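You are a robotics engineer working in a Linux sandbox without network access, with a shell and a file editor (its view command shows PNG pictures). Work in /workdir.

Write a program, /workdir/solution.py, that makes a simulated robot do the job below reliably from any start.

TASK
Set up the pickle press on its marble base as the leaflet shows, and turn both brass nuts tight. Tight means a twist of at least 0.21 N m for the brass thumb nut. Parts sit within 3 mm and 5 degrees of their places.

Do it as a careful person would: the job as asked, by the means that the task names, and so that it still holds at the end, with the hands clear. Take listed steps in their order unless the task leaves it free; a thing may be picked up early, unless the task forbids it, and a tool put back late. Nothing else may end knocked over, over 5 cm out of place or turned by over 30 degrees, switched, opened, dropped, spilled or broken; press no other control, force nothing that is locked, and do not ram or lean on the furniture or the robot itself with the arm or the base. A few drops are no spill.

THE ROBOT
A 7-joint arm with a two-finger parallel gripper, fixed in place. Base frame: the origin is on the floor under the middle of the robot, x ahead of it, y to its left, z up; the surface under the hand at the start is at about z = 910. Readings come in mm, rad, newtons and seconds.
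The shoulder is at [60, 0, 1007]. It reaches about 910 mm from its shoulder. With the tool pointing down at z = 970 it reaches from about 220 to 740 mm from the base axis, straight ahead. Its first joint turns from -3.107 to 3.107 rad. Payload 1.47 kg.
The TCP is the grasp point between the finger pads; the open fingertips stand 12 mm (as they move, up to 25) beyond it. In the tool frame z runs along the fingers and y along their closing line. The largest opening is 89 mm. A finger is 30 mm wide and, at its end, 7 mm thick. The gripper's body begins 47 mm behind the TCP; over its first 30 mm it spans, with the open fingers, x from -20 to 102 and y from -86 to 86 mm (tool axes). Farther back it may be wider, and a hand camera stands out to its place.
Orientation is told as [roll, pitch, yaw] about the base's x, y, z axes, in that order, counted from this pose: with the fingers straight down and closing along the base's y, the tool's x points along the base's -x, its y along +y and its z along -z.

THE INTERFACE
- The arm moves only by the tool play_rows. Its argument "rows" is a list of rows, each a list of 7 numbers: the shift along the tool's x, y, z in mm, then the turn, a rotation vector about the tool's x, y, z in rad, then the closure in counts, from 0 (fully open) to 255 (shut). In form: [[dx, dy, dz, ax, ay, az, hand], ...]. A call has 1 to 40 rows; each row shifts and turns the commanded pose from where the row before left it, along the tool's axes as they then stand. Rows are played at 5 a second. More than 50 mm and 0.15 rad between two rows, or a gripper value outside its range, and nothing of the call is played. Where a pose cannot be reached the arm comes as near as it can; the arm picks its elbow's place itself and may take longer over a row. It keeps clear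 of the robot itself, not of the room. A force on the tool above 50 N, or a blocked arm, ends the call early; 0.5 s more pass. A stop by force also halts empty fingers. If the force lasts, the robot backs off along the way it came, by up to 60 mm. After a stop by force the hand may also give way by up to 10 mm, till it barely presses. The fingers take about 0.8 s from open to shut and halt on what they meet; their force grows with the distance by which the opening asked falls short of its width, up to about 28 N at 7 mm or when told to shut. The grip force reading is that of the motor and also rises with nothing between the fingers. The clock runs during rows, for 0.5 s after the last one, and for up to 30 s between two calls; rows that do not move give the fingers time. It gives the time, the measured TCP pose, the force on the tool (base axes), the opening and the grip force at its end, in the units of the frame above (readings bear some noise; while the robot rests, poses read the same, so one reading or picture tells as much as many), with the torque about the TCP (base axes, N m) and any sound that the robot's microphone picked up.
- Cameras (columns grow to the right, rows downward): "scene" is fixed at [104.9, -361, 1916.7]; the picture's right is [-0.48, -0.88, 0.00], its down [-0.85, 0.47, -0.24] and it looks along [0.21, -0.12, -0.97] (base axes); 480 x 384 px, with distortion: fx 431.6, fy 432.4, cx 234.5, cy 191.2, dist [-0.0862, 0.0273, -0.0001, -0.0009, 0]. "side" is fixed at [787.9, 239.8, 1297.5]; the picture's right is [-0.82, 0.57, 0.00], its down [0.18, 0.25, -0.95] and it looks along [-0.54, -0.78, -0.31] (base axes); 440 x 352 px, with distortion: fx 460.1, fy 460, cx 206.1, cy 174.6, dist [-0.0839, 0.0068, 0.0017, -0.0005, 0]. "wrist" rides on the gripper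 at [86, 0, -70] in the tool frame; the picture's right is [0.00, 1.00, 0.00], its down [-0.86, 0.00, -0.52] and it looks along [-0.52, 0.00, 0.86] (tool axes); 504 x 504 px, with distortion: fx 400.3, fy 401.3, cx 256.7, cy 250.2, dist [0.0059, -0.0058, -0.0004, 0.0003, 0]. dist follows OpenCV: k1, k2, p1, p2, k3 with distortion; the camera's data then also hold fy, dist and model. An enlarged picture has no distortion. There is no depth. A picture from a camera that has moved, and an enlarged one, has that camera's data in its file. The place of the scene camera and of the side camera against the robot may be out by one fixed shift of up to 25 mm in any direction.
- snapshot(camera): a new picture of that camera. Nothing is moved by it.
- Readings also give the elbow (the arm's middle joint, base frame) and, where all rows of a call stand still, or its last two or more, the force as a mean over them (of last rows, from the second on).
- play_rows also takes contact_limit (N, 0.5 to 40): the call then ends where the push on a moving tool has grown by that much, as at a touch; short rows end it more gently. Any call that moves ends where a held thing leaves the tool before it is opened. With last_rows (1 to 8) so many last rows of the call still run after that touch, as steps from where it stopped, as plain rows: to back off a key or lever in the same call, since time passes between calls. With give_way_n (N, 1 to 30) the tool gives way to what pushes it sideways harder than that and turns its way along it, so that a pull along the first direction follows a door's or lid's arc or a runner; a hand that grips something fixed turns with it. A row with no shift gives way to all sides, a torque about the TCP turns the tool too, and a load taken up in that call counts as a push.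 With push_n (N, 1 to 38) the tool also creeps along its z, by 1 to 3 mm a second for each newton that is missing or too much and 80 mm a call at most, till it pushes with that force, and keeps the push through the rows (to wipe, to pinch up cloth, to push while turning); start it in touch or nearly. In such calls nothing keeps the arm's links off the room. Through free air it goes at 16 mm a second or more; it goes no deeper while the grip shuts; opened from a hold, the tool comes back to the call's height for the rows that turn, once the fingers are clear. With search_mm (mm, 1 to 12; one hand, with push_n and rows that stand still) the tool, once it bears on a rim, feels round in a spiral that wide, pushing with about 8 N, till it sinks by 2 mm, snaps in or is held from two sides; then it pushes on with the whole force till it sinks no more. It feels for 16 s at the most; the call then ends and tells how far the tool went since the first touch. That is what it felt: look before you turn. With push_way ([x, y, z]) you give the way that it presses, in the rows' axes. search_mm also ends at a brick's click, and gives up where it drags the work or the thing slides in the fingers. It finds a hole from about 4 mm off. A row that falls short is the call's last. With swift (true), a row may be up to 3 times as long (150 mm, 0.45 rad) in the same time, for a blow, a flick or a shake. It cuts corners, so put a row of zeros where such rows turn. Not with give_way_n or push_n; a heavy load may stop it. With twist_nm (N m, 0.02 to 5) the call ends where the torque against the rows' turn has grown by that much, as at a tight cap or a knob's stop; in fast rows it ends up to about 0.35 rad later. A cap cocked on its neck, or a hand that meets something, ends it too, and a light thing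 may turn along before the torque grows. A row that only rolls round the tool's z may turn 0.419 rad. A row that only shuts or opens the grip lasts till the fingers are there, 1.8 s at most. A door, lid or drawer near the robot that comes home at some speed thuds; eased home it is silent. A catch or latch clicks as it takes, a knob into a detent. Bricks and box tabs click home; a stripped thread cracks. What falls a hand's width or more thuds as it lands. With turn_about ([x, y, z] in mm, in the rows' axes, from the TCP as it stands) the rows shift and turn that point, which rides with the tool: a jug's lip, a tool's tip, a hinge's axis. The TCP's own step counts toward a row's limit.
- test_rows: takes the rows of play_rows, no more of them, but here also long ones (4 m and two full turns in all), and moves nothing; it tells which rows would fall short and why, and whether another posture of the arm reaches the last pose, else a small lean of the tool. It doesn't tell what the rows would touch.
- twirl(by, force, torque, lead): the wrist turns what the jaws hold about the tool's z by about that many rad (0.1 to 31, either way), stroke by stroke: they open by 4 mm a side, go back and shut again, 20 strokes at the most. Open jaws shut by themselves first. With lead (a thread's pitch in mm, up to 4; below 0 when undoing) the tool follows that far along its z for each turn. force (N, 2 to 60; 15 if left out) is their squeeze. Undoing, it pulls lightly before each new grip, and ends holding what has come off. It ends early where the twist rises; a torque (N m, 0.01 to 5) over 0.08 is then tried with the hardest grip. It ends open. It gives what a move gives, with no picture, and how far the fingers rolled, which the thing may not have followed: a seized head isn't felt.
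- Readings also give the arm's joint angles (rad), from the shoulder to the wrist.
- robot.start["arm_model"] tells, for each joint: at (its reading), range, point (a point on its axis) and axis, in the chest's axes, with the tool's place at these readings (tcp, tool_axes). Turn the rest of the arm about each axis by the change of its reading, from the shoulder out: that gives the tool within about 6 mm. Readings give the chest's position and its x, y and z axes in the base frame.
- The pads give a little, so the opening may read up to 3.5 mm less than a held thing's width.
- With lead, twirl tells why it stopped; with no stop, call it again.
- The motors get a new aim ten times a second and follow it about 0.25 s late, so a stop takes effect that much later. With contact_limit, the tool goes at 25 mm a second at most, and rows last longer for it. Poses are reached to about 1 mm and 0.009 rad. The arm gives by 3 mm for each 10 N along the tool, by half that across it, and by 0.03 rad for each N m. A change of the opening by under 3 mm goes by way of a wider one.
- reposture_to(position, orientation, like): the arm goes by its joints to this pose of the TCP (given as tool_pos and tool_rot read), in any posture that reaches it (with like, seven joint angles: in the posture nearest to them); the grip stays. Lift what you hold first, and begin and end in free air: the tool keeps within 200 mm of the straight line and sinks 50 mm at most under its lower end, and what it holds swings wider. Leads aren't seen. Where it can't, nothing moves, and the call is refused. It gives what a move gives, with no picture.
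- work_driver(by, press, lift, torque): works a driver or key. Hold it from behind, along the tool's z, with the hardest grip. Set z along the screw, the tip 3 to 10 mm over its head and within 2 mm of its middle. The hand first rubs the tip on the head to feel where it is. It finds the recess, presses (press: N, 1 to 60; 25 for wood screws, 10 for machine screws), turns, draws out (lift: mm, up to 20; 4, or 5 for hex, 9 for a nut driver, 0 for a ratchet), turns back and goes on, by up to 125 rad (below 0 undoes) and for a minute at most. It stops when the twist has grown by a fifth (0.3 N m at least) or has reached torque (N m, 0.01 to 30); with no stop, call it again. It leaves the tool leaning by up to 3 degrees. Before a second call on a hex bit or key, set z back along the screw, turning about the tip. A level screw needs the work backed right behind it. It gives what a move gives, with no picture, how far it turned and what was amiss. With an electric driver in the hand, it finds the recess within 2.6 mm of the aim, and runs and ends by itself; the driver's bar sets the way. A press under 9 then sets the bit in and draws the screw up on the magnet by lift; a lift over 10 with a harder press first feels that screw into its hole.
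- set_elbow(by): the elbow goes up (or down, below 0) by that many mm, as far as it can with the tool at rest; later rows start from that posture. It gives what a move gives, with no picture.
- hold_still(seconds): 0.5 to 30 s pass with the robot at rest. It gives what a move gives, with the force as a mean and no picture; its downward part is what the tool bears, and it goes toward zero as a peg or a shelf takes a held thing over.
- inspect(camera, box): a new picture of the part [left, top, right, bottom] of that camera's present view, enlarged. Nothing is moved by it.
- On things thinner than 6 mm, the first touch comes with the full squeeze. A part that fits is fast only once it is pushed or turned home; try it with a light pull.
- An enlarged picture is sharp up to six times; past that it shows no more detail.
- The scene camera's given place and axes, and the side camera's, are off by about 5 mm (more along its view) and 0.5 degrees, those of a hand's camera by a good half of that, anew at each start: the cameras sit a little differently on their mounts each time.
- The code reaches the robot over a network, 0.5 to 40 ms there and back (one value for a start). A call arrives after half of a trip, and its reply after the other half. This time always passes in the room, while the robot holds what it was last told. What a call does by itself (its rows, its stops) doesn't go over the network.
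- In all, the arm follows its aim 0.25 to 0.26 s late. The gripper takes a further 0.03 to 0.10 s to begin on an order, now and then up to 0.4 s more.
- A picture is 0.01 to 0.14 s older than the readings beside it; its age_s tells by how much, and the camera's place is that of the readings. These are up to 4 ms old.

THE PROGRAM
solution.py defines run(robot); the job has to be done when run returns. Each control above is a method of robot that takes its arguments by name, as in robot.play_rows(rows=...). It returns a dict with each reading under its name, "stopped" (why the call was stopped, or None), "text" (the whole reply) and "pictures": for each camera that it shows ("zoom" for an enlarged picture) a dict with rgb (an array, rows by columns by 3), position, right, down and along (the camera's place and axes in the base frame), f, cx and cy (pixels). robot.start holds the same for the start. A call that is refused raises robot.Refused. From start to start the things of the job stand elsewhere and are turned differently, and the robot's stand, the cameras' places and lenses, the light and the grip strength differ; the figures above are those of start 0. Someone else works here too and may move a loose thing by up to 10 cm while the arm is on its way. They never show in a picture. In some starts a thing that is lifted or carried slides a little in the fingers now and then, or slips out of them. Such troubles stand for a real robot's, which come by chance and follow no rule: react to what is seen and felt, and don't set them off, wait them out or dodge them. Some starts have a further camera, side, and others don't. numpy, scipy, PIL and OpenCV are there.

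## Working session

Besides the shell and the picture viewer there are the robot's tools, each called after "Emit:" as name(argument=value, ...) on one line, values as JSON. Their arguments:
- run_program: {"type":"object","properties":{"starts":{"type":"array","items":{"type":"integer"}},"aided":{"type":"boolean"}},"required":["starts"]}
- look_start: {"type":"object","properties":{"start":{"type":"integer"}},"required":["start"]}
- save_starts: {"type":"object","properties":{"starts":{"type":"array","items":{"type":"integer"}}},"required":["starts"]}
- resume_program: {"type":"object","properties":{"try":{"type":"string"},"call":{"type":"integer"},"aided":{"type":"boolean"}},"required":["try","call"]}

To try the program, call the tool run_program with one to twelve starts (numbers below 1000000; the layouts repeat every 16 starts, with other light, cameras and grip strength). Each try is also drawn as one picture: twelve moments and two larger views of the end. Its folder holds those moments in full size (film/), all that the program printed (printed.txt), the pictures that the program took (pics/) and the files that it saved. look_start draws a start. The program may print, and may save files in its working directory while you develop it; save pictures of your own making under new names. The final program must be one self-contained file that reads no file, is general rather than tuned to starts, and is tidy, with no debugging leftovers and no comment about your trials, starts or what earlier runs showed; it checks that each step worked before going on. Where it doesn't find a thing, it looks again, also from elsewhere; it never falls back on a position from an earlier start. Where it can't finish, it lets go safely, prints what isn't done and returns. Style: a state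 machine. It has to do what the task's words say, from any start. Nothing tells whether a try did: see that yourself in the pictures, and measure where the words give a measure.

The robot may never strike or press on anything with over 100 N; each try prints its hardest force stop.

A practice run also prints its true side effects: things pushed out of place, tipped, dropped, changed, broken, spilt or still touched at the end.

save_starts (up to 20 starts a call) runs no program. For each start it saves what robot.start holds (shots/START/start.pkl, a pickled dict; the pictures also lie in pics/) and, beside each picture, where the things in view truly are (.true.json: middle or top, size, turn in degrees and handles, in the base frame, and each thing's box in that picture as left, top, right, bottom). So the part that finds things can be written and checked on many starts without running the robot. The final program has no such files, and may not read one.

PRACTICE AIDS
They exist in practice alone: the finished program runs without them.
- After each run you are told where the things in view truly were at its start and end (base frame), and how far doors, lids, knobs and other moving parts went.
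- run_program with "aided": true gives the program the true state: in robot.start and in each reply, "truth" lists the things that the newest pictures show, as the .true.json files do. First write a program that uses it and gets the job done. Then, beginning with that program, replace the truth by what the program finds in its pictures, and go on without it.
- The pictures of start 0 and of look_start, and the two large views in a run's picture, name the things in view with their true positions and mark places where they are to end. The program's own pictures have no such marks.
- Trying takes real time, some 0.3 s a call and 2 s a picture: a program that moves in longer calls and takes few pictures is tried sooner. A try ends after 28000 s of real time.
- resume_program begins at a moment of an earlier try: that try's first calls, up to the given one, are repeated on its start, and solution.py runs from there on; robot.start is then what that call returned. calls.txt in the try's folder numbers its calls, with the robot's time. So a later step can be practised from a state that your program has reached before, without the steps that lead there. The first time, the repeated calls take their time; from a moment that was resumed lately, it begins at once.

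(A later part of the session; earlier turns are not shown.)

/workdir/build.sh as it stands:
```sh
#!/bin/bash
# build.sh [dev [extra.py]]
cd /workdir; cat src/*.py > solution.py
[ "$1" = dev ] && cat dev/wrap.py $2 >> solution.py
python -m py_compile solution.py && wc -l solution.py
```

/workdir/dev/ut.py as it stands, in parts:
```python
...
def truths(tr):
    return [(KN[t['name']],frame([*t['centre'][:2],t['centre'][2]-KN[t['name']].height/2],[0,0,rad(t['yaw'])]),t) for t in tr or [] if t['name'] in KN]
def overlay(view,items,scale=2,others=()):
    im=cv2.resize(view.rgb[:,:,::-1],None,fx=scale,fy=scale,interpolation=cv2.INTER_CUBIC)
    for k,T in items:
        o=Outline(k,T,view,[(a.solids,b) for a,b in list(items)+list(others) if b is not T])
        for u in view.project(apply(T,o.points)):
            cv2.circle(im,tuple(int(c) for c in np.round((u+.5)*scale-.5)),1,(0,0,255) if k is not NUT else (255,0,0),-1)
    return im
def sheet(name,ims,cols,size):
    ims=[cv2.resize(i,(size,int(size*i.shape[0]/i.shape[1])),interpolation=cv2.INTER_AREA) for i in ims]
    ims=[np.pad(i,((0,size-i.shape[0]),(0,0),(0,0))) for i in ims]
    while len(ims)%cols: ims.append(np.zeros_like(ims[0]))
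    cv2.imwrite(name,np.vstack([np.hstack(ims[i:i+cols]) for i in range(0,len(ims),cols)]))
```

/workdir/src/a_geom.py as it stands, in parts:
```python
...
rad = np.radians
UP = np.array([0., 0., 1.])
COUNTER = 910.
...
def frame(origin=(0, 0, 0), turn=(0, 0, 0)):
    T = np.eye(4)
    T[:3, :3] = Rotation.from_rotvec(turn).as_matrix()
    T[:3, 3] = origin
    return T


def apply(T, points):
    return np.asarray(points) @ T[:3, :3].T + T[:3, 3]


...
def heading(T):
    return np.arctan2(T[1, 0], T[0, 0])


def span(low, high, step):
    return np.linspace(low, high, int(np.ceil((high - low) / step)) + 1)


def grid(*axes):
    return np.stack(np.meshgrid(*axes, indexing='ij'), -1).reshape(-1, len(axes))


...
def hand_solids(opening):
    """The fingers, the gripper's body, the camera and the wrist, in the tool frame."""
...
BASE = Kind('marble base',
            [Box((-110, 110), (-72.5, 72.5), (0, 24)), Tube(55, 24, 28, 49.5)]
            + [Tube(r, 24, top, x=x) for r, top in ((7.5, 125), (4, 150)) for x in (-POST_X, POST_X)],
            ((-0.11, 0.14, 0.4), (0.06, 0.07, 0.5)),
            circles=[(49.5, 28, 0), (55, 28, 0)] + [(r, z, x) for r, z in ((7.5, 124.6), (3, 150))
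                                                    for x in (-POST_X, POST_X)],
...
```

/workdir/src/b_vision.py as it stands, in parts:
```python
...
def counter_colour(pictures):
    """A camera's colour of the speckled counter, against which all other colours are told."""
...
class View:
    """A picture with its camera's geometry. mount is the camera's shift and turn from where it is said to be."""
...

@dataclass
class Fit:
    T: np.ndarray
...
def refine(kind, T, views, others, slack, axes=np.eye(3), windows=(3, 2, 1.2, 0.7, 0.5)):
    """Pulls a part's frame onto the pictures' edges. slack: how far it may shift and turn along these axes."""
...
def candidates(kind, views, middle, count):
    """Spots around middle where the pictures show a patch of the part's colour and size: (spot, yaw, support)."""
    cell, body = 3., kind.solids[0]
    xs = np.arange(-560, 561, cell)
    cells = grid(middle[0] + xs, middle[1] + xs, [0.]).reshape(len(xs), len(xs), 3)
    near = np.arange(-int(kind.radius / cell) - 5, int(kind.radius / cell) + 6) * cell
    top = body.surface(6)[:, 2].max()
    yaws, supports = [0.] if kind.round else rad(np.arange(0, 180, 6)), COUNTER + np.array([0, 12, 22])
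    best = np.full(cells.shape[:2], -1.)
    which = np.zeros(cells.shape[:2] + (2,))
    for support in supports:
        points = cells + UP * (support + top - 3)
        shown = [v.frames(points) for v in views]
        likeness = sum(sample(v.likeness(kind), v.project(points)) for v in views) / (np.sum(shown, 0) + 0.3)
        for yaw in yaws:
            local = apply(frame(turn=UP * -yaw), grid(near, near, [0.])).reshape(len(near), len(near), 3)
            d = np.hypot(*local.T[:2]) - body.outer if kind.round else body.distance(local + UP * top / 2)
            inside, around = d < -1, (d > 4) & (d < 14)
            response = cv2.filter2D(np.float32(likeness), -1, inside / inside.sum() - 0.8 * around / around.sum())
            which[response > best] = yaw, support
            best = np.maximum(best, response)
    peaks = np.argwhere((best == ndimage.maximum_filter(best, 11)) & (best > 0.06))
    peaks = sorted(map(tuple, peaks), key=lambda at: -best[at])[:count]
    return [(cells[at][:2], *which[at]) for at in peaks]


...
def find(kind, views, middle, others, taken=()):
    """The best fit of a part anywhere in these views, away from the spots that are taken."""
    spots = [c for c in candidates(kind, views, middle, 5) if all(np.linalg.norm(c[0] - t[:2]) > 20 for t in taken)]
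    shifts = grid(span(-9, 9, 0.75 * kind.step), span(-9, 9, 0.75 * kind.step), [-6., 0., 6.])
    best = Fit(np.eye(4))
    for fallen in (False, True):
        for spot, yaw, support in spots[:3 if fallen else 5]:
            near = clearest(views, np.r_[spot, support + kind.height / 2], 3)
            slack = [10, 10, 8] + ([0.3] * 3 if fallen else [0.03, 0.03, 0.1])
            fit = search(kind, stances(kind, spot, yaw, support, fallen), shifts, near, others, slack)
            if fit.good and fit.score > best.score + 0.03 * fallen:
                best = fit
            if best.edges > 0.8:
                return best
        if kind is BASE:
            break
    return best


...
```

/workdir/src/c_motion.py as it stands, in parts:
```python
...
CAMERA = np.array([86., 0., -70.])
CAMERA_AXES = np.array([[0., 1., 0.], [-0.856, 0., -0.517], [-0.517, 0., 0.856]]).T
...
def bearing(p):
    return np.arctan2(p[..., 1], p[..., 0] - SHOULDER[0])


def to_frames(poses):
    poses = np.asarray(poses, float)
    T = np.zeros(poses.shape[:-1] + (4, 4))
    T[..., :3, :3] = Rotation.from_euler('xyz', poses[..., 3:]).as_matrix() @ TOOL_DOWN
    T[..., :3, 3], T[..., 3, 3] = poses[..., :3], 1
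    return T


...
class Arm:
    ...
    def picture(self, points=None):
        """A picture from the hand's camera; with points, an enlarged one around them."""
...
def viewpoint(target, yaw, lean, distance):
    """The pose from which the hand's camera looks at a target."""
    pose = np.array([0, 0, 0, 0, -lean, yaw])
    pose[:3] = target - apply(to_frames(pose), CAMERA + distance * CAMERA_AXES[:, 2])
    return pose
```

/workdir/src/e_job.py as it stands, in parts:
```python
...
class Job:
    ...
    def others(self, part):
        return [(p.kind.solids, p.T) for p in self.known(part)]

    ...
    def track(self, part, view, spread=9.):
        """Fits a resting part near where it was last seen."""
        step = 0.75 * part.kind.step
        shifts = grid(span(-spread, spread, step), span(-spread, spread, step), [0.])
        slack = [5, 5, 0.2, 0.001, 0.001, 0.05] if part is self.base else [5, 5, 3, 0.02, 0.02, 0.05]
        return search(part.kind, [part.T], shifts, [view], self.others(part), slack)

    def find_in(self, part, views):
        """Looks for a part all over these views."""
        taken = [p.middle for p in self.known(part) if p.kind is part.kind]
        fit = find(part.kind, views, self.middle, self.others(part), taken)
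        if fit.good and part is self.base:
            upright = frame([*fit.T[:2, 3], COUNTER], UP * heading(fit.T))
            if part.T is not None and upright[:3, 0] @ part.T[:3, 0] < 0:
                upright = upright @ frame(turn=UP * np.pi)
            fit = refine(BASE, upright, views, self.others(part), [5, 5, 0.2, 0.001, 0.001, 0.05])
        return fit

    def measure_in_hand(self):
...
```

```bash
cd /workdir && python - <<'E'
s=open('src/c_motion.py').read()
s=s.replace('''    """The pose from which the hand's camera looks at a target."""
    pose = np.array([0, 0, 0, 0, -lean, yaw])
    pose[:3] = target - apply(to_frames(pose), CAMERA + distance * CAMERA_AXES[:, 2])
    return pose
''','''    """The pose from which the hand's camera looks at a target, at the nearest yaw that the wrist allows."""
    pose = np.r_[target, 0, -lean, yaw]
    for _ in range(4):
        pose[5] = np.clip(pose[5], bearing(pose) + rad(16), bearing(pose) + rad(344))
        pose[:3] += target - apply(to_frames(pose), CAMERA + distance * CAMERA_AXES[:, 2])
    return pose
''')
open('src/c_motion.py','w').write(s)
s=open('src/b_vision.py').read()
s=s.replace("""    yaws, supports = [0.] if kind.round else rad(np.arange(0, 180, 6)), COUNTER + np.array([0, 12, 22])
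""","""    yaws = [0.] if kind.round else rad(np.arange(0, 180, 6))
    supports = COUNTER + np.array([0] if kind is BASE else [0, 12, 22])
""")
s=s.replace("""    shifts = grid(span(-9, 9, 0.75 * kind.step), span(-9, 9, 0.75 * kind.step), [-6., 0., 6.])
""","""    offsets = span(-21, 21, 3) if kind is BASE else span(-9, 9, 0.75 * kind.step)
    shifts = grid(offsets, offsets, [0.] if kind is BASE else [-6., 0., 6.])
""")
s=s.replace("""            slack = [10, 10, 8] + ([0.3] * 3 if fallen else [0.03, 0.03, 0.1])
""","""            slack = FLAT if kind is BASE else [10, 10, 8] + ([0.3] * 3 if fallen else [0.03, 0.03, 0.1])
""")
s=s.replace('''@dataclass
class Fit:''','''FLAT = [8, 8, 0.1, 0.0005, 0.0005, 0.05]     # the slack of a thing that can only slide on the counter


@dataclass
class Fit:''')
open('src/b_vision.py','w').write(s)
s=open('src/e_job.py').read()
s=s.replace("slack = [5, 5, 0.2, 0.001, 0.001, 0.05] if part is self.base","slack = FLAT if part is self.base")
s=s.replace("""        if fit.good and part is self.base:
            upright = frame([*fit.T[:2, 3], COUNTER], UP * heading(fit.T))
            if part.T is not None and upright[:3, 0] @ part.T[:3, 0] < 0:
                upright = upright @ frame(turn=UP * np.pi)
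            fit = refine(BASE, upright, views, self.others(part), [5, 5, 0.2, 0.001, 0.001, 0.05])
        return fit
""","""        if part is self.base and part.T is not None and fit.T[:3, 0] @ part.T[:3, 0] < 0:
            fit.T = fit.T @ frame(turn=UP * np.pi)
        return fit
""")
open('src/e_job.py','w').write(s)
E
cat > /tmp/a.py <<'E'
exec(open('/workdir/dev/ut.py').read())
ims=[]
for st in range(4):
    L=pickle.load(open(f'/workdir/runs/017_start{st}/log.pkl','rb'))['log']
    r=L[4][2]; p=r['pictures']['wrist']; tr=truths(L[0][2]['truth'])
    T=to_frames(np.r_[L[3][2]['tool_pos'],L[3][2]['tool_rot']])
    v=View(p,counter=counter_colour([p]),hand=(hand_solids(88.8),T))
    t=time.time(); f=find(BASE,[v],np.array([400,-450,910.]),[])
    print(st,f.edges,f.colour,f.T[:3,3]-tr[0][1][:3,3],np.degrees(heading(f.T)),time.time()-t)
    ims.append(overlay(v,[(BASE,f.T)]))
sheet('/workdir/o.png',ims,2,700)
E
python /tmp/a.py
```

```text
0 0.8171829583013734 0.8616218566894531 [-5.3   1.23 -0.01] 45.15165363862138 1.075078010559082
1 0.7848690764713493 0.8745354413986206 [ 3.8   1.14 -0.01] 45.33327758833003 0.9692144393920898
2 0.7633624490766957 0.8749439120292664 [-1.22  3.39 -0.03] 138.67202535257493 1.020418643951416
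3 0.8346706723132751 0.907118022441864 [-0.8   3.63 -0.01] 44.931277288341626 1.1074333190917969
```

View /workdir/o.png

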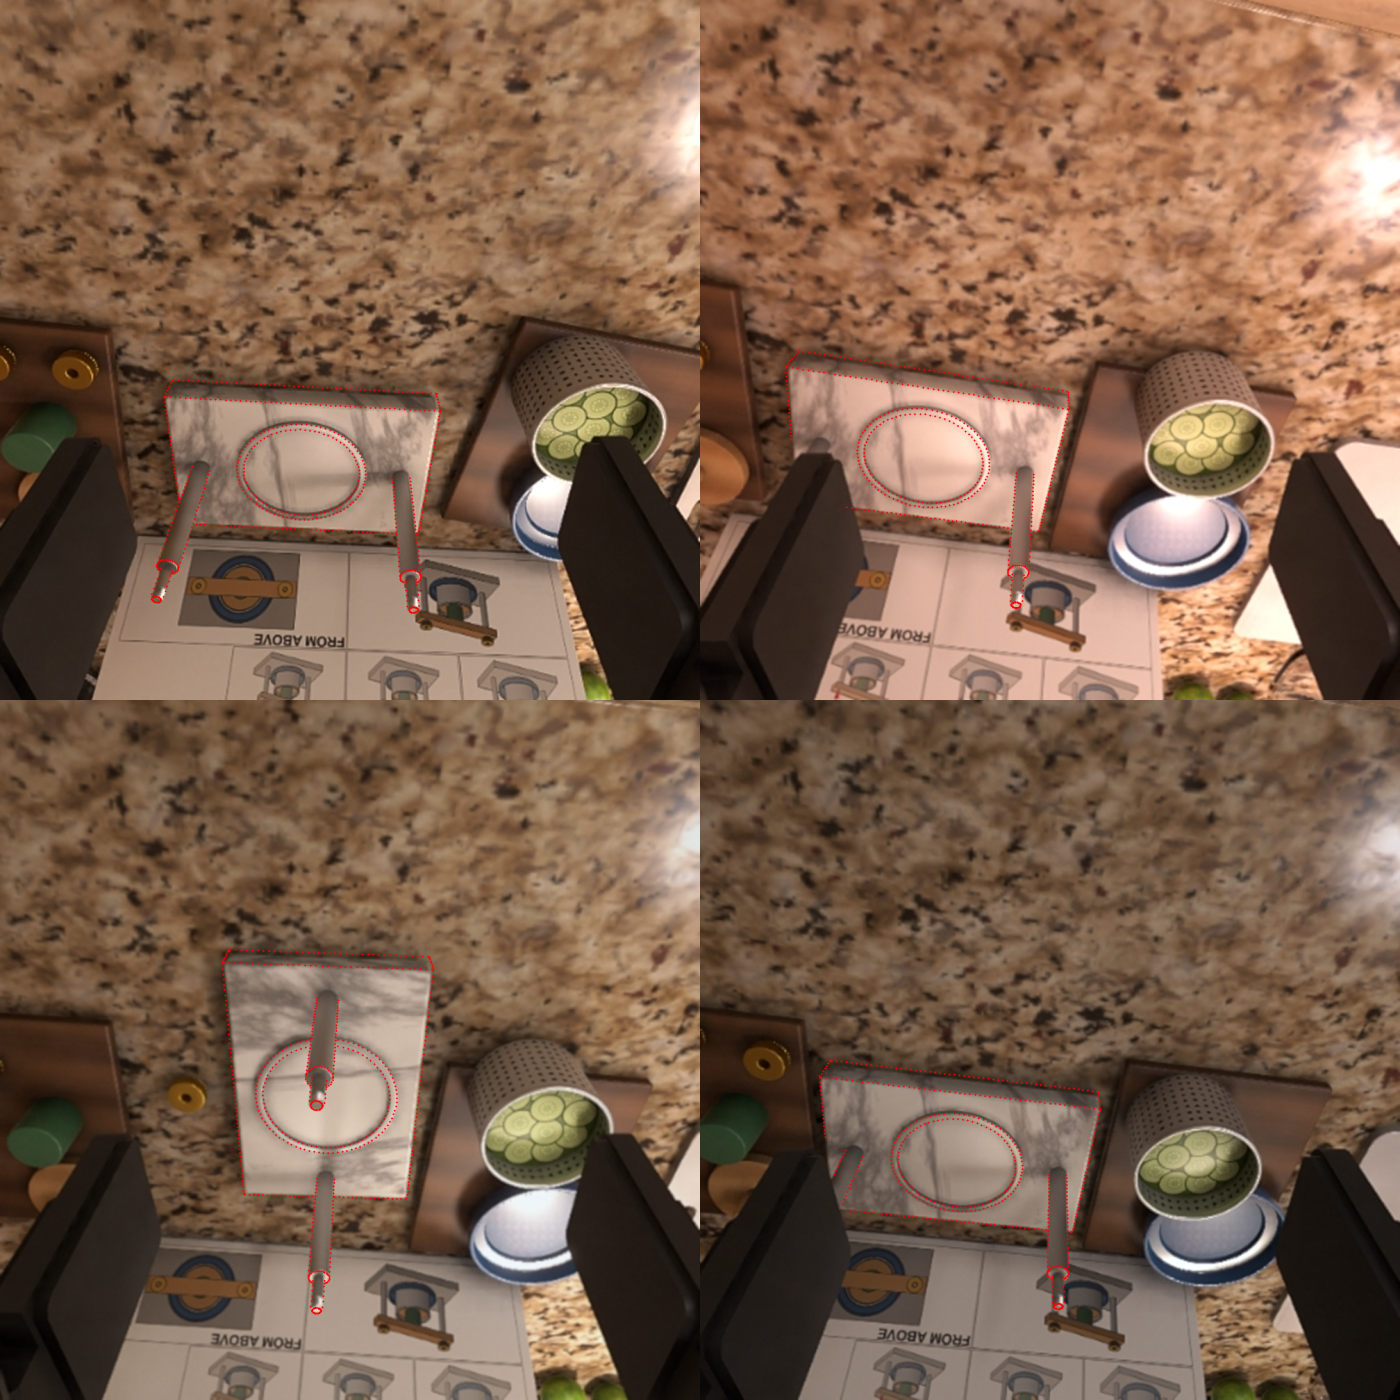

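```bash
cd /workdir && ./build.sh dev
```

```text
1423 solution.py
```

Emit:
run_program(starts=[0,1,2,3], aided=true)

```text
start 0: the program ran to its end; ended at 105 s after 59 calls; force stops 0; side effects: pp dish is still touched; picture: runs/018_start0/film.png
truly, at the start (base frame, mm): press base middle [389.0, -502.0, 985.0], turned -135.0 degrees; drip dish middle [584.0, -340.0, 934.0], turned -143.0 degrees; cucumber basket middle [469.0, -283.0, 955.0], turned -143.0 degrees; wooden pressing plate middle [278.0, -688.0, 940.0], turned -138.0 degrees; green pressing block middle [217.0, -628.0, 942.0], turned -138.0 degrees; cross bar middle [161.0, -704.0, 939.0], turned -48.0 degrees; brass thumb nut middle [199.0, -560.0, 930.0], turned -138.0 degrees; brass thumb nut middle [153.0, -601.0, 930.0], turned -138.0 degrees; dish board middle [531.0, -316.0, 916.0], turned -143.0 degrees
truly, at the end (base frame, mm): press base middle [389.0, -502.0, 985.0], turned -135.0 degrees; drip dish middle [392.0, -496.0, 1003.0], turned -161.0 degrees; cucumber basket middle [469.0, -283.0, 955.0], turned -143.0 degrees; wooden pressing plate middle [278.0, -688.0, 940.0], turned -138.0 degrees; green pressing block middle [217.0, -628.0, 942.0], turned -138.0 degrees; cross bar middle [161.0, -704.0, 939.0], turned -48.0 degrees; brass thumb nut middle [199.0, -560.0, 930.0], turned -138.0 degrees; brass thumb nut middle [153.0, -601.0, 930.0], turned -138.0 degrees; bar board middle [208.0, -663.0, 920.0], turned -138.0 degrees; pickle press leaflet middle [553.0, -597.0, 1055.0], turned -135.0 degrees; dish board middle [531.0, -316.0, 916.0], turned -143.0 degrees; blender cord middle [153.0, -765.0, 925.0]; nearly spent towel roll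 middle [613.0, -714.0, 932.0], turned -127.0 degrees; wine glass middle [410.0, -860.0, 1032.0], turned -135.0 degrees; blender plug middle [-53.0, -562.0, 1060.0], turned 135.0 degrees; browning dial middle [733.0, -543.0, 948.0], turned to 0.0 degrees (shut 0.0, open 250.0)
truly, parts that move: browning dial turns from 0 (shut) to 250 (open) degrees: 0 at the start, 0 to 0 on the way, 0 at the end
drip dish: it does not go into its place
drip dish: the hand finds no way to set it down
drip dish: the hand finds no way to set it down
drip dish: the hand finds no way to set it down
drip dish: the hand finds no way to set it down
drip dish: the hand finds no way to set it down
drip dish: the hand finds no way to set it down
drip dish: the hand finds no way to set it down
Not done: drip dish, cucumber basket, pressing plate, pressing block, cross bar, thumb nut, thumb nut

start 1: the program ran to its end; ended at 148 s after 66 calls; force stops 0; side effects: none; picture: runs/018_start1/film.png
truly, at the start (base frame, mm): press base middle [389.0, -502.0, 985.0], turned -135.0 degrees; drip dish middle [594.0, -370.0, 934.0], turned -135.0 degrees; cucumber basket middle [469.0, -289.0, 955.0], turned -162.0 degrees; wooden pressing plate middle [287.0, -677.0, 940.0], turned -134.0 degrees; green pressing block middle [190.0, -645.0, 942.0], turned -142.0 degrees; cross bar middle [172.0, -702.0, 939.0], turned -44.0 degrees; brass thumb nut middle [209.0, -584.0, 930.0], turned -62.0 degrees; brass thumb nut middle [156.0, -600.0, 930.0], turned -134.0 degrees; blender plug middle [-53.0, -562.0, 1060.0], turned 135.0 degrees
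truly, at the end (base frame, mm): press base middle [389.0, -502.0, 985.0], turned -135.0 degrees; drip dish middle [594.0, -370.0, 934.0], turned -135.0 degrees; cucumber basket middle [469.0, -289.0, 955.0], turned -162.0 degrees; wooden pressing plate middle [287.0, -677.0, 940.0], turned -134.0 degrees; green pressing block middle [190.0, -645.0, 942.0], turned -142.0 degrees; cross bar middle [172.0, -702.0, 939.0], turned -44.0 degrees; brass thumb nut middle [209.0, -584.0, 930.0], turned -62.0 degrees; brass thumb nut middle [156.0, -600.0, 930.0], turned -134.0 degrees; dish board middle [537.0, -353.0, 916.0], turned -135.0 degrees; pickle press leaflet middle [544.0, -615.0, 1055.0], turned -135.0 degrees; cancel button middle [737.0, -546.0, 987.0], slid to -0.0 (shut 0.0, open 2.0); browning dial middle [733.0, -543.0, 948.0], turned to 0.0 degrees (shut 0.0, open 250.0); toaster lever middle [789.0, -592.0, 1020.0], slid to -0.0 (shut 0.0, open 48.0); cutting board middle [827.0, -161.0, 915.0], turned -134.0 degrees; pickling cucumber middle [849.0, -157.0, 935.0], turned 141.0 degrees; pickling cucumber middle [795.0, -68.0, 934.0], turned -177.0 degrees
truly, parts that move: cancel button slides from 0 (shut) to 2 (open) mm: -0 at the start, -0 to -0 on the way, -0 at the end; browning dial turns from 0 (shut) to 250 (open) degrees: 0 at the start, 0 to 0 on the way, 0 at the end; bowl cupboard drawer slides from 0 (shut) to 475 (open) mm: 0 at the start, 0 to 0 on the way, 0 at the end; toaster lever slides from 0 (shut) to 48 (open) mm: -0 at the start, -0 to -0 on the way, -0 at the end
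drip dish: the hand finds no way to take it
drip dish: the hand finds no way to take it
drip dish: the hand finds no way to take it
drip dish: the hand finds no way to take it
drip dish: the arm fell short of a pose
drip dish: the arm fell short of a pose
drip dish: the arm fell short of a pose
drip dish: the arm fell short of a pose
Not done: drip dish, cucumber basket, pressing plate, pressing block, cross bar, thumb nut, thumb nut

start 2: the program ran to its end; ended at 100 s after 52 calls; force stops 0; side effects: none; picture: runs/018_start2/film.png
truly, at the start (base frame, mm): press base middle [354.0, -423.0, 985.0], turned 139.0 degrees; drip dish middle [594.0, -370.0, 934.0], turned -135.0 degrees; cucumber basket middle [454.0, -300.0, 955.0], turned 105.0 degrees; wooden pressing plate middle [298.0, -673.0, 940.0], turned -134.0 degrees; green pressing block middle [233.0, -618.0, 942.0], turned -134.0 degrees; cross bar middle [183.0, -699.0, 939.0], turned -44.0 degrees; brass thumb nut middle [287.0, -518.0, 918.0], turned -57.0 degrees; brass thumb nut middle [164.0, -615.0, 930.0], turned -128.0 degrees; blender plug middle [-53.0, -562.0, 1060.0], turned 135.0 degrees
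truly, at the end (base frame, mm): press base middle [354.0, -423.0, 985.0], turned 139.0 degrees; drip dish middle [594.0, -370.0, 934.0], turned -135.0 degrees; cucumber basket middle [454.0, -300.0, 955.0], turned 105.0 degrees; wooden pressing plate middle [298.0, -673.0, 940.0], turned -134.0 degrees; green pressing block middle [233.0, -618.0, 942.0], turned -134.0 degrees; cross bar middle [183.0, -699.0, 939.0], turned -44.0 degrees; brass thumb nut middle [287.0, -518.0, 918.0], turned -57.0 degrees; brass thumb nut middle [164.0, -615.0, 930.0], turned -128.0 degrees; dish board middle [537.0, -353.0, 916.0], turned -135.0 degrees; pickle press leaflet middle [544.0, -615.0, 1055.0], turned -135.0 degrees; cancel button middle [737.0, -546.0, 987.0], slid to -0.0 (shut 0.0, open 2.0); browning dial middle [733.0, -543.0, 948.0], turned to 0.0 degrees (shut 0.0, open 250.0); toaster lever middle [789.0, -592.0, 1020.0], slid to -0.0 (shut 0.0, open 48.0); pickling cucumber middle [871.0, -262.0, 934.0], turned -165.0 degrees; cutting board middle [827.0, -161.0, 915.0], turned -134.0 degrees
truly, parts that move: cancel button slides from 0 (shut) to 2 (open) mm: -0 at the start, -0 to -0 on the way, -0 at the end; bowl cupboard drawer slides from 0 (shut) to 475 (open) mm: 0 at the start, 0 to 0 on the way, 0 at the end; browning dial turns from 0 (shut) to 250 (open) degrees: 0 at the start, 0 to 0 on the way, 0 at the end; toaster lever slides from 0 (shut) to 48 (open) mm: -0 at the start, -0 to -0 on the way, -0 at the end
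drip dish: the hand finds no way to take it
drip dish: the hand finds no way to take it
drip dish: the arm fell short of a pose
drip dish: the arm fell short of a pose
drip dish: the arm fell short of a pose
drip dish: the arm fell short of a pose
drip dish: the arm fell short of a pose
drip dish: the arm fell short of a pose
Not done: drip dish, cucumber basket, pressing plate, pressing block, cross bar, thumb nut, thumb nut

start 3: the program ran to its end; ended at 128 s after 59 calls; force stops 0; side effects: none; picture: runs/018_start3/film.png
truly, at the start (base frame, mm): press base middle [389.0, -502.0, 985.0], turned -135.0 degrees; drip dish middle [594.0, -370.0, 934.0], turned -135.0 degrees; cucumber basket middle [472.0, -330.0, 955.0], turned -135.0 degrees; wooden pressing plate middle [312.0, -672.0, 940.0], turned -135.0 degrees; green pressing block middle [248.0, -616.0, 942.0], turned -135.0 degrees; cross bar middle [196.0, -695.0, 939.0], turned -45.0 degrees; brass thumb nut middle [226.0, -549.0, 930.0], turned -135.0 degrees; brass thumb nut middle [175.0, -584.0, 930.0], turned -1.0 degrees; dish board middle [537.0, -353.0, 916.0], turned -135.0 degrees; pickling cucumber middle [795.0, -68.0, 934.0], turned -177.0 degrees
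truly, at the end (base frame, mm): press base middle [389.0, -502.0, 985.0], turned -135.0 degrees; drip dish middle [594.0, -370.0, 934.0], turned -135.0 degrees; cucumber basket middle [472.0, -330.0, 955.0], turned -135.0 degrees; wooden pressing plate middle [312.0, -672.0, 940.0], turned -135.0 degrees; green pressing block middle [248.0, -616.0, 942.0], turned -135.0 degrees; cross bar middle [196.0, -695.0, 939.0], turned -45.0 degrees; brass thumb nut middle [226.0, -549.0, 930.0], turned -135.0 degrees; brass thumb nut middle [175.0, -584.0, 930.0], turned -1.0 degrees; dish board middle [537.0, -353.0, 916.0], turned -135.0 degrees; pickle press leaflet middle [544.0, -615.0, 1055.0], turned -135.0 degrees; cancel button middle [737.0, -546.0, 987.0], slid to -0.0 (shut 0.0, open 2.0); browning dial middle [733.0, -543.0, 948.0], turned to 0.0 degrees (shut 0.0, open 250.0); toaster lever middle [789.0, -592.0, 1020.0], slid to -0.0 (shut 0.0, open 48.0); pickling cucumber middle [871.0, -262.0, 934.0], turned -165.0 degrees; cutting board middle [827.0, -161.0, 915.0], turned -134.0 degrees; pickling cucumber middle [849.0, -157.0, 935.0], turned 141.0 degrees
truly, parts that move: cancel button slides from 0 (shut) to 2 (open) mm: -0 at the start, -0 to -0 on the way, -0 at the end; browning dial turns from 0 (shut) to 250 (open) degrees: 0 at the start, 0 to 0 on the way, 0 at the end; bowl cupboard drawer slides from 0 (shut) to 475 (open) mm: 0 at the start, 0 to 0 on the way, 0 at the end; toaster lever slides from 0 (shut) to 48 (open) mm: -0 at the start, -0 to -0 on the way, -0 at the end
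drip dish: the hand finds no way to take it
drip dish: the hand finds no way to take it
drip dish: the hand finds no way to take it
drip dish: the arm fell short of a pose
drip dish: the arm fell short of a pose
drip dish: the arm fell short of a pose
drip dish: the arm fell short of a pose
drip dish: the arm fell short of a pose
Not done: drip dish, cucumber basket, pressing plate, pressing block, cross bar, thumb nut, thumb nut
```

```bash
cd /workdir; grep -v -E '^ +[0-9]+ +[0-9.]+ +(repos|play_)' runs/018_start0/trace.txt | head -30 | cut -c1-220; sed -n '/== approach/,$p' runs/018_start0/trace.txt | head -60 | cut -c1-220; for s in 1 2 3; do grep -A10 ' mount' runs/018_start$s/trace.txt | cut -c1-260; done
```

```text
  0   0.0 == survey marble base
  4   4.2    find e0.82 c0.86 marble base [ 383.7 -500.8  985. ] yaw 45.2 tilt 0.0 ERR [-5.3  1.2 -0. ] (yaw -135 tilt 0)
 26  30.2    find e0.76 c0.89 marble base [ 389.2 -501.3  985. ] yaw 44.4 tilt 0.0 ERR [ 0.2  0.7 -0. ] (yaw -135 tilt 0)
 26  30.2    find e0.78 c0.61 drip dish [ 585.4 -340.5  933.3] yaw -0.0 tilt 0.8 ERR [ 1.4 -0.5 -0.7] (yaw -143 tilt 0)
 26  30.2    find e0.61 c0.80 cucumber basket [ 473.7 -283.7  956.8] yaw -0.0 tilt 1.5 ERR [ 4.7 -0.7  1.8] (yaw -143 tilt 0)
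 26  30.2    find e0.91 c0.90 pressing plate [ 278.3 -689.5  939.7] yaw 0.0 tilt 0.2 ERR [ 0.3 -1.5 -0.3] (yaw -138 tilt 0)
 26  30.2    find e0.97 c0.85 pressing block [ 218.  -628.5  941.8] yaw 0.9 tilt 0.9 ERR [ 1.  -0.5 -0.2] (yaw -138 tilt 0)
 26  30.2    find e0.65 c0.86 cross bar [ 133.4 -675.2  937.7] yaw 131.8 tilt 1.5 ERR [-27.6  28.8  -1.3] (yaw -48 tilt 0)
 26  30.2    find e0.96 c0.93 thumb nut [ 199.9 -560.   929.3] yaw -0.0 tilt 1.2 ERR [ 0.9  0.  -0.7] (yaw -138 tilt 0)
 26  30.2    find e0.94 c0.89 thumb nut [ 153.4 -601.4  929.3] yaw -0.0 tilt 1.3 ERR [ 0.4 -0.4 -0.7] (yaw -138 tilt 0)
 26  30.2 mount [1.86 2.86 2.39] [-2.7  3.5  1.6] planes [(array([0.709, 0.705, 0.   ]), -448), (array([-0.676,  0.671,  0.305]), -432)] cpu 78.9
 26  30.2    marble base [ 389.2 -501.3  985. ] yaw 44.4 tilt 0.0 ERR [ 0.2  0.7 -0. ] (yaw -135 tilt 0)
 26  30.2    drip dish [ 585.4 -340.5  933.3] yaw -0.0 tilt 0.8 ERR [ 1.4 -0.5 -0.7] (yaw -143 tilt 0)
 26  30.2    cucumber basket [ 473.7 -283.7  956.8] yaw -0.0 tilt 1.5 ERR [ 4.7 -0.7  1.8] (yaw -143 tilt 0)
 26  30.2    pressing plate [ 278.3 -689.5  939.7] yaw 0.0 tilt 0.2 ERR [ 0.3 -1.5 -0.3] (yaw -138 tilt 0)
 26  30.2    pressing block [ 218.  -628.5  941.8] yaw 0.9 tilt 0.9 ERR [ 1.  -0.5 -0.2] (yaw -138 tilt 0)
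 26  30.2    cross bar [ 133.4 -675.2  937.7] yaw 131.8 tilt 1.5 ERR [-27.6  28.8  -1.3] (yaw -48 tilt 0)
 26  30.2    thumb nut [ 199.9 -560.   929.3] yaw -0.0 tilt 1.2 ERR [ 0.9  0.  -0.7] (yaw -138 tilt 0)
 26  30.2    thumb nut [ 153.4 -601.4  929.3] yaw -0.0 tilt 1.3 ERR [ 0.4 -0.4 -0.7] (yaw -138 tilt 0)
 26  30.2 == approach drip dish
 30  66.2    search e0.75 c0.60 drip dish [ 585.3 -340.4  933.6] yaw -0.0 tilt 0.8 ERR [ 1.3 -0.4 -0.4] (yaw -143 tilt 0)
 30  66.2 == take drip dish
 34  72.1    search e0.78 c0.60 drip dish [ 585.1 -341.8  932.6] yaw -0.1 tilt 0.2 ERR [ 1.1 -1.8 -1.4] (yaw -143 tilt 0)
 36  75.4 == carry drip dish
 38  82.0 == set_down drip dish
 38  82.0 == measure_in_hand drip dish
 39  82.0    search e0.54 c0.67 drip dish [ 389.1 -507.8 1007.7] yaw -15.4 tilt 1.2 ERR [ 0.1 -5.8 -3.3] (yaw -161 tilt 1)
 39  82.0    search e0.55 c0.87 drip dish [ 388.8 -509.8 1017.6] yaw -14.6 tilt 19.3 ERR [-0.2 -7.8  6.6] (yaw -161 tilt 1)
 39  82.0   in hand [-13.1  62.1  29.3] [ 0.33  -0.001 -0.944]
 40  82.0    search e0.72 c0.85 marble base [ 391.1 -501.7  985. ] yaw 44.8 tilt 0.0 ERR [ 2.1  0.3 -0. ] (yaw -135 tilt 0)
 26  30.2 == approach drip dish
 27  61.7     play_ 2  [188.5, -480.5, 1197.1] [  0   8 -94] F [-0.16, -0.24, 0.08] T [-0.02, 0.01, 0.02] w 14.8   
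 28  65.5     play_ 16  [527.0, -357.1, 1027.0] [ -1   0 -75] F [-0.1, -0.2, -0.2] T [0.04, -0.02, -0.04] w 14.8   
 29  66.2     repos   [526.6, -355.6, 1028.6] [ -1   0 -75] F [-0.6, -0.1, 0.4] T [-0.04, -0.01, 0.0] w 14.8   
 30  66.2    search e0.75 c0.60 drip dish [ 585.3 -340.4  933.6] yaw -0.0 tilt 0.8 ERR [ 1.3 -0.4 -0.4] (yaw -143 tilt 0)
 30  66.2 == take drip dish
 31  67.7     play_ 2  [526.0, -357.2, 1019.9] [ -1   0 -75] F [0.1, 0.8, 0.4] T [-0.01, 0.0, 0.01] w 14.8   
 32  68.4     repos   [525.9, -357.2, 1020.0] [ -1   0 -75] F [0.6, 0.6, 0.1] T [-0.03, -0.04, 0.04] w 14.8   
 33  72.1     play_ 16 {'contact_limit': 3.0} [525.7, -357.5, 958.3] [ -1   0 -75] F [-0.2, -0.7, 0.2] T [-0.01, -0.02, 0.03] w 14.8   
 34  72.1    search e0.78 c0.60 drip dish [ 585.1 -341.8  932.6] yaw -0.1 tilt 0.2 ERR [ 1.1 -1.8 -1.4] (yaw -143 tilt 0)
 35  73.9     play_ 3  [525.7, -357.7, 958.5] [  0   0 -75] F [0.12, -0.23, -0.13] T [0.03, -0.01, -0.05] w 5.8   
 36  75.4     play_ 5  [525.6, -357.7, 970.2] [ -1   1 -75] F [-0.7, -0.3, -1.5] T [-0.07, 0.09, 0.0] w 5.8   
 36  75.4 == carry drip dish
 37  81.2     play_ 21  [326.6, -501.1, 1034.9] [  0   0 -90] F [0.2, 0.5, -1.0] T [0.0, 0.11, -0.02] w 5.8   
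 38  82.0     repos   [326.8, -500.2, 1035.7] [  0   0 -90] F [-0.3, 1.0, -1.8] T [-0.01, 0.1, 0.0] w 5.8   
 38  82.0 == set_down drip dish
 38  82.0 == measure_in_hand drip dish
 39  82.0    search e0.54 c0.67 drip dish [ 389.1 -507.8 1007.7] yaw -15.4 tilt 1.2 ERR [ 0.1 -5.8 -3.3] (yaw -161 tilt 1)
 39  82.0    search e0.55 c0.87 drip dish [ 388.8 -509.8 1017.6] yaw -14.6 tilt 19.3 ERR [-0.2 -7.8  6.6] (yaw -161 tilt 1)
 39  82.0   in hand [-13.1  62.1  29.3] [ 0.33  -0.001 -0.944]
 40  82.0    search e0.72 c0.85 marble base [ 391.1 -501.7  985. ] yaw 44.8 tilt 0.0 ERR [ 2.1  0.3 -0. ] (yaw -135 tilt 0)
 41  85.8     play_ 10 {'contact_limit': 3.0} [328.4, -497.6, 1016.6] [  0  19 -91] F [-0.4, -1.1, -1.4] T [-0.02, 0.12, 0.03] w 5.8   
 42  87.8     play_ 11 {'contact_limit': 3.0} [328.7, -498.5, 996.9] [  0  19 -90] F [-0.8, 0.5, 0.3] T [-0.13, 0.1, -0.03] w 5.8  stopped in row 7: the force on the tool changed by as much as was aske 
 42  87.8 == measure_in_hand drip dish
 43  87.8    search e0.60 c0.88 drip dish [ 390.4 -501.   981.1] yaw -15.5 tilt 0.4 ERR [-0.6 -9.   8.1] (yaw -162 tilt 19)
 43  87.8    search e0.61 c0.86 drip dish [ 391.1 -499.   985.4] yaw -15.1 tilt 11.8 ERR [ 0.1 -7.  12.4] (yaw -162 tilt 19)
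 43  87.8   in hand [-11.   61.8  25.5] [ 0.324 -0.003 -0.946]
 44  89.5     play_ 1 {'contact_limit': 3.0} [328.0, -499.2, 997.3] [  0  19 -90] F [1.2, -0.4, -1.5] T [-0.03, 0.11, -0.02] w 5.8   
 45  90.5     play_ 7 {'contact_limit': 3.0} [328.4, -499.8, 996.3] [  0  19 -91] F [0.1, -1.0, -0.3] T [-0.07, 0.08, -0.05] w 5.8  stopped in row 3: the force on the tool changed by as much as was aske 
 45  90.5 == measure_in_hand drip dish
 46  90.5    search e0.64 c0.84 drip dish [ 389.7 -502.   982. ] yaw -15.5 tilt 0.7 ERR [-0.3 -9.  10. ] (yaw -162 tilt 18)
 46  90.5    search e0.62 c0.74 drip dish [ 390.2 -501.7  970.7] yaw -15.3 tilt 6.5 ERR [ 0.2 -8.7 -1.3] (yaw -162 tilt 18)
 46  90.5   in hand [-9.8 61.3 24.3] [ 0.31   0.002 -0.951]
 47  92.3     play_ 1 {'contact_limit': 3.0} [328.8, -499.6, 996.1] [  0  18 -90] F [-0.6, 0.5, -0.8] T [-0.05, 0.11, -0.01] w 5.8   
 48  93.3     play_ 8 {'contact_limit': 3.0} [329.6, -500.5, 995.5] [  0  18 -91] F [-0.6, 0.2, -0.6] T [-0.04, 0.1, -0.01] w 5.8  stopped in row 2: the force on the tool changed by as much as was aske 
 48  93.3 == measure_in_hand drip dish
 49  93.3    search e0.64 c0.85 drip dish [ 390.8 -502.1  983.4] yaw -15.5 tilt 0.9 ERR [-1.2 -8.1 12.4] (yaw -161 tilt 18)
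 49  93.3    search e0.61 c0.73 drip dish [ 391.5 -502.5  964.9] yaw -15.3 tilt 11.5 ERR [-0.5 -8.5 -6.1] (yaw -161 tilt 18)
 49  93.3   in hand [-8.3 61.2 22.6] [ 0.295  0.002 -0.955]
 50  95.3     play_ 1 {'contact_limit': 3.0} [330.1, -500.3, 994.8] [  0  17 -91] F [0.5, -0.5, -0.5] T [-0.01, 0.13, -0.01] w 5.8  stopped in row 1: the force on the tool changed by as much as was aske 
 51  96.4     play_ 8 {'contact_limit': 3.0} [330.9, -501.2, 994.1] [  0  17 -91] F [-0.5, 0.0, -1.4] T [-0.1, 0.11, -0.06] w 5.8  stopped in row 3: the force on the tool changed by as much as was aske 
 51  96.4 == measure_in_hand drip dish
 52  96.4    search e0.63 c0.85 drip dish [ 391.8 -502.5  984.6] yaw -15.6 tilt 0.5 ERR [-1.2 -7.5 14.6] (yaw -161 tilt 17)
 52  96.4    search e0.71 c0.75 drip dish [ 391.9 -500.6  982.1] yaw -15.5 tilt 6.3 ERR [-1.1 -5.6 12.1] (yaw -161 tilt 17)
 52  96.4   in hand [-4.6 61.  23.8] [ 0.186 -0.001 -0.983]
 52  96.4 !! TROUBLE it does not go into its place
 52  96.4 == recover drip dish
 53  98.3     play_ 2 {'contact_limit': 3.0} [329.7, -500.4, 998.7] [  0  17 -90] F [-0.1, -0.2, -2.4] T [-0.01, 0.11, -0.03] w 5.8   
 53  98.3 == carry drip dish
 53  98.3 !! TROUBLE the hand finds no way to set it down
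 53  98.3 == recover drip dish
 54  99.4     play_ 2 {'contact_limit': 3.0} [330.9, -500.6, 1003.2] [  0  17 -91] F [0.3, -0.8, -2.4] T [-0.02, 0.14, 0.0] w 5.8   
 54  99.4 == carry drip dish
 54  99.4 !! TROUBLE the hand finds no way to set it down
 54  99.4 == recover drip dish
 55 100.4     play_ 2 {'contact_limit': 3.0} [330.5, -499.4, 1007.3] [  0  17 -91] F [-1.0, 0.1, -2.0] T [-0.01, 0.13, 0.01] w 5.8   
 55 100.4 == carry drip dish
 55 100.4 !! TROUBLE the hand finds no way to set it down
 55 100.4 == recover drip dish
 56 101.4     play_ 2 {'contact_limit': 3.0} [330.3, -499.1, 1012.9] [  0  17 -91] F [0.2, 0.4, -1.7] T [0.01, 0.12, -0.03] w 5.8   
 26  31.2 mount [-2.16 -0.27 -2.51] [4.1 0.7 3.2] planes [(array([0.708, 0.706, 0.   ]), -448), (array([-0.683,  0.648,  0.336]), -402)] cpu 54.4
 26  31.2    marble base [ 389.4 -501.   985. ] yaw 44.3 tilt 0.0 ERR [ 0.4  1.  -0. ] (yaw -135 tilt 0)
 26  31.2    drip dish [ 595.8 -370.1  933.1] yaw -0.0 tilt 0.7 ERR [ 1.8 -0.1 -0.9] (yaw -135 tilt 0)
 26  31.2    cucumber basket [ 471.9 -289.   956.3] yaw -0.2 tilt 1.9 ERR [ 2.9 -0.   1.3] (yaw -162 tilt 0)
 26  31.2    pressing plate [ 288.4 -677.6  940.2] yaw -0.0 tilt 0.2 ERR [ 1.4 -0.6  0.2] (yaw -134 tilt 0)
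 26  31.2    pressing block [ 191.4 -645.5  941.2] yaw 0.0 tilt 1.2 ERR [ 1.4 -0.5 -0.8] (yaw -142 tilt 0)
 26  31.2    cross bar [ 172.4 -703.   937.7] yaw 136.4 tilt 1.1 ERR [ 0.4 -1.  -1.3] (yaw -44 tilt 0)
 26  31.2    thumb nut [ 157.3 -600.   929.1] yaw -0.0 tilt 1.5 ERR [ 1.3  0.  -0.9] (yaw -134 tilt 0)
 26  31.2    thumb nut [ 209.9 -584.1  928.9] yaw -0.0 tilt 1.7 ERR [ 0.9 -0.1 -1.1] (yaw -62 tilt 0)
 26  31.2 == approach drip dish
 27  62.8     play_ 2  [194.6, -473.6, 1196.7] [  0   8 -93] F [0.22, -0.09, -0.15] T [-0.02, -0.02, 0.01] w 15.3   
 26  30.3 mount [-0.84  3.18 -2.64] [ 2.9 -1.9 -0.5] planes [(array([ 0.709,  0.705, -0.   ]), -448), (array([-0.621,  0.722,  0.305]), -427)] cpu 68.8
 26  30.3    marble base [ 353.1 -422.7  985. ] yaw 138.7 tilt 0.0 ERR [-0.9  0.3 -0. ] (yaw 139 tilt 0)
 26  30.3    drip dish [ 593.6 -370.1  933.6] yaw -0.0 tilt 0.6 ERR [-0.4 -0.1 -0.4] (yaw -135 tilt 0)
 26  30.3    cucumber basket [ 457.2 -299.4  954.1] yaw -0.1 tilt 0.8 ERR [ 3.2  0.6 -0.9] (yaw 105 tilt 0)
 26  30.3    pressing plate [ 298.4 -674.6  938.4] yaw 0.0 tilt 0.3 ERR [ 0.4 -1.6 -1.6] (yaw -134 tilt 0)
 26  30.3    pressing block [ 232.8 -617.7  942.2] yaw 1.4 tilt 1.0 ERR [-0.2  0.3  0.2] (yaw -134 tilt 0)
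 26  30.3    cross bar [ 264.6 -599.6  912.3] yaw 136.5 tilt 2.0 ERR [ 81.6  99.4 -26.7] (yaw -44 tilt 0)
 26  30.3    thumb nut [ 287.  -517.4  917.1] yaw 0.0 tilt 0.8 ERR [-0.   0.6 -0.9] (yaw -57 tilt 0)
 26  30.3    thumb nut [ 164.  -614.2  929.9] yaw -0.0 tilt 1.3 ERR [-0.   0.8 -0.1] (yaw -128 tilt 0)
 26  30.3 == approach drip dish
 27  62.0     play_ 2  [177.9, -464.3, 1196.6] [  0   8 -94] F [0.23, -0.02, -0.34] T [-0.01, 0.01, 0.01] w 14.8   
 26  31.1 mount [-0.86  0.8   3.72] [-2.  -2.2  0.1] planes [(array([-0.682,  0.661,  0.314]), -427)] cpu 65.6
 26  31.1    marble base [ 389.5 -501.7  985. ] yaw 45.1 tilt 0.0 ERR [ 0.5  0.3 -0. ] (yaw -135 tilt 0)
 26  31.1    drip dish [ 594.5 -370.1  933.1] yaw -0.0 tilt 0.8 ERR [ 0.5 -0.1 -0.9] (yaw -135 tilt 0)
 26  31.1    cucumber basket [ 476.9 -327.3  956.7] yaw -0.0 tilt 2.8 ERR [4.9 2.7 1.7] (yaw -135 tilt 0)
 26  31.1    pressing plate [  78.6 -730.3  940.2] yaw 0.0 tilt 0.7 ERR [-2.334e+02 -5.830e+01  2.000e-01] (yaw -135 tilt 0)
 26  31.1    pressing block [ 248.7 -615.   942.2] yaw 0.8 tilt 0.9 ERR [0.7 1.  0.2] (yaw -135 tilt 0)
 26  31.1    cross bar [ 196.1 -694.5  938.6] yaw 135.0 tilt 1.4 ERR [ 0.1  0.5 -0.4] (yaw -45 tilt 0)
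 26  31.1    thumb nut [ 226.7 -547.9  929.7] yaw -0.0 tilt 1.1 ERR [ 0.7  1.1 -0.3] (yaw -135 tilt 0)
 26  31.1    thumb nut [ 175.8 -583.3  929.6] yaw -0.0 tilt 1.3 ERR [ 0.8  0.7 -0.4] (yaw -1 tilt 0)
 26  31.1 == approach drip dish
 27  62.8     play_ 2  [192.6, -480.0, 1196.8] [  0   8 -93] F [-0.07, -0.15, 0.02] T [-0.01, -0.01, 0.0] w 14.4   
```

```bash
cd /workdir && cat >> dev/ut.py <<'E'
def load(run):
    D=pickle.load(open(f'/workdir/runs/{run}/log.pkl','rb')); return D
def view_at(D,i,mount=None):
    L=D['log']; r=L[i][2]; p=next(iter(r['pictures'].values()))
    j=i
    while not isinstance(L[j][2],dict) or 'tool_pos' not in L[j][2]: j-=1
    q=L[j][2]; T=to_frames(np.r_[q['tool_pos'],q['tool_rot']])
    v=View(p,D['mount'] if mount is None else mount,D['counter'],(hand_solids(float(np.clip(q['width'],0,88.9))),T))
    v.truth=truths(r.get('truth')); v.T=T; v.width=q['width']; v.picture=p
    return v
def pics(D): return [i for i,(n,k,r) in enumerate(D['log']) if n in('snapshot','inspect')]
E
cat > /tmp/a.py <<'E'
exec(open('/workdir/dev/ut.py').read())
D=load('018_start0')
ims=[]
for i in (30,34,39,40):
    v=view_at(D,i)
    it=[(k,T) for k,T,t in v.truth]
    ims.append(overlay(v,it,2))
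sheet('/workdir/o.png',ims,2,900)
print(v.picture.keys(), v.rgb.shape)
E
python /tmp/a.py
```

```text
dict_keys(['position', 'right', 'down', 'along', 'f', 'cx', 'cy', 'fy', 'dist', 'model', 'age_s', 'rgb']) (504, 504, 3)
```

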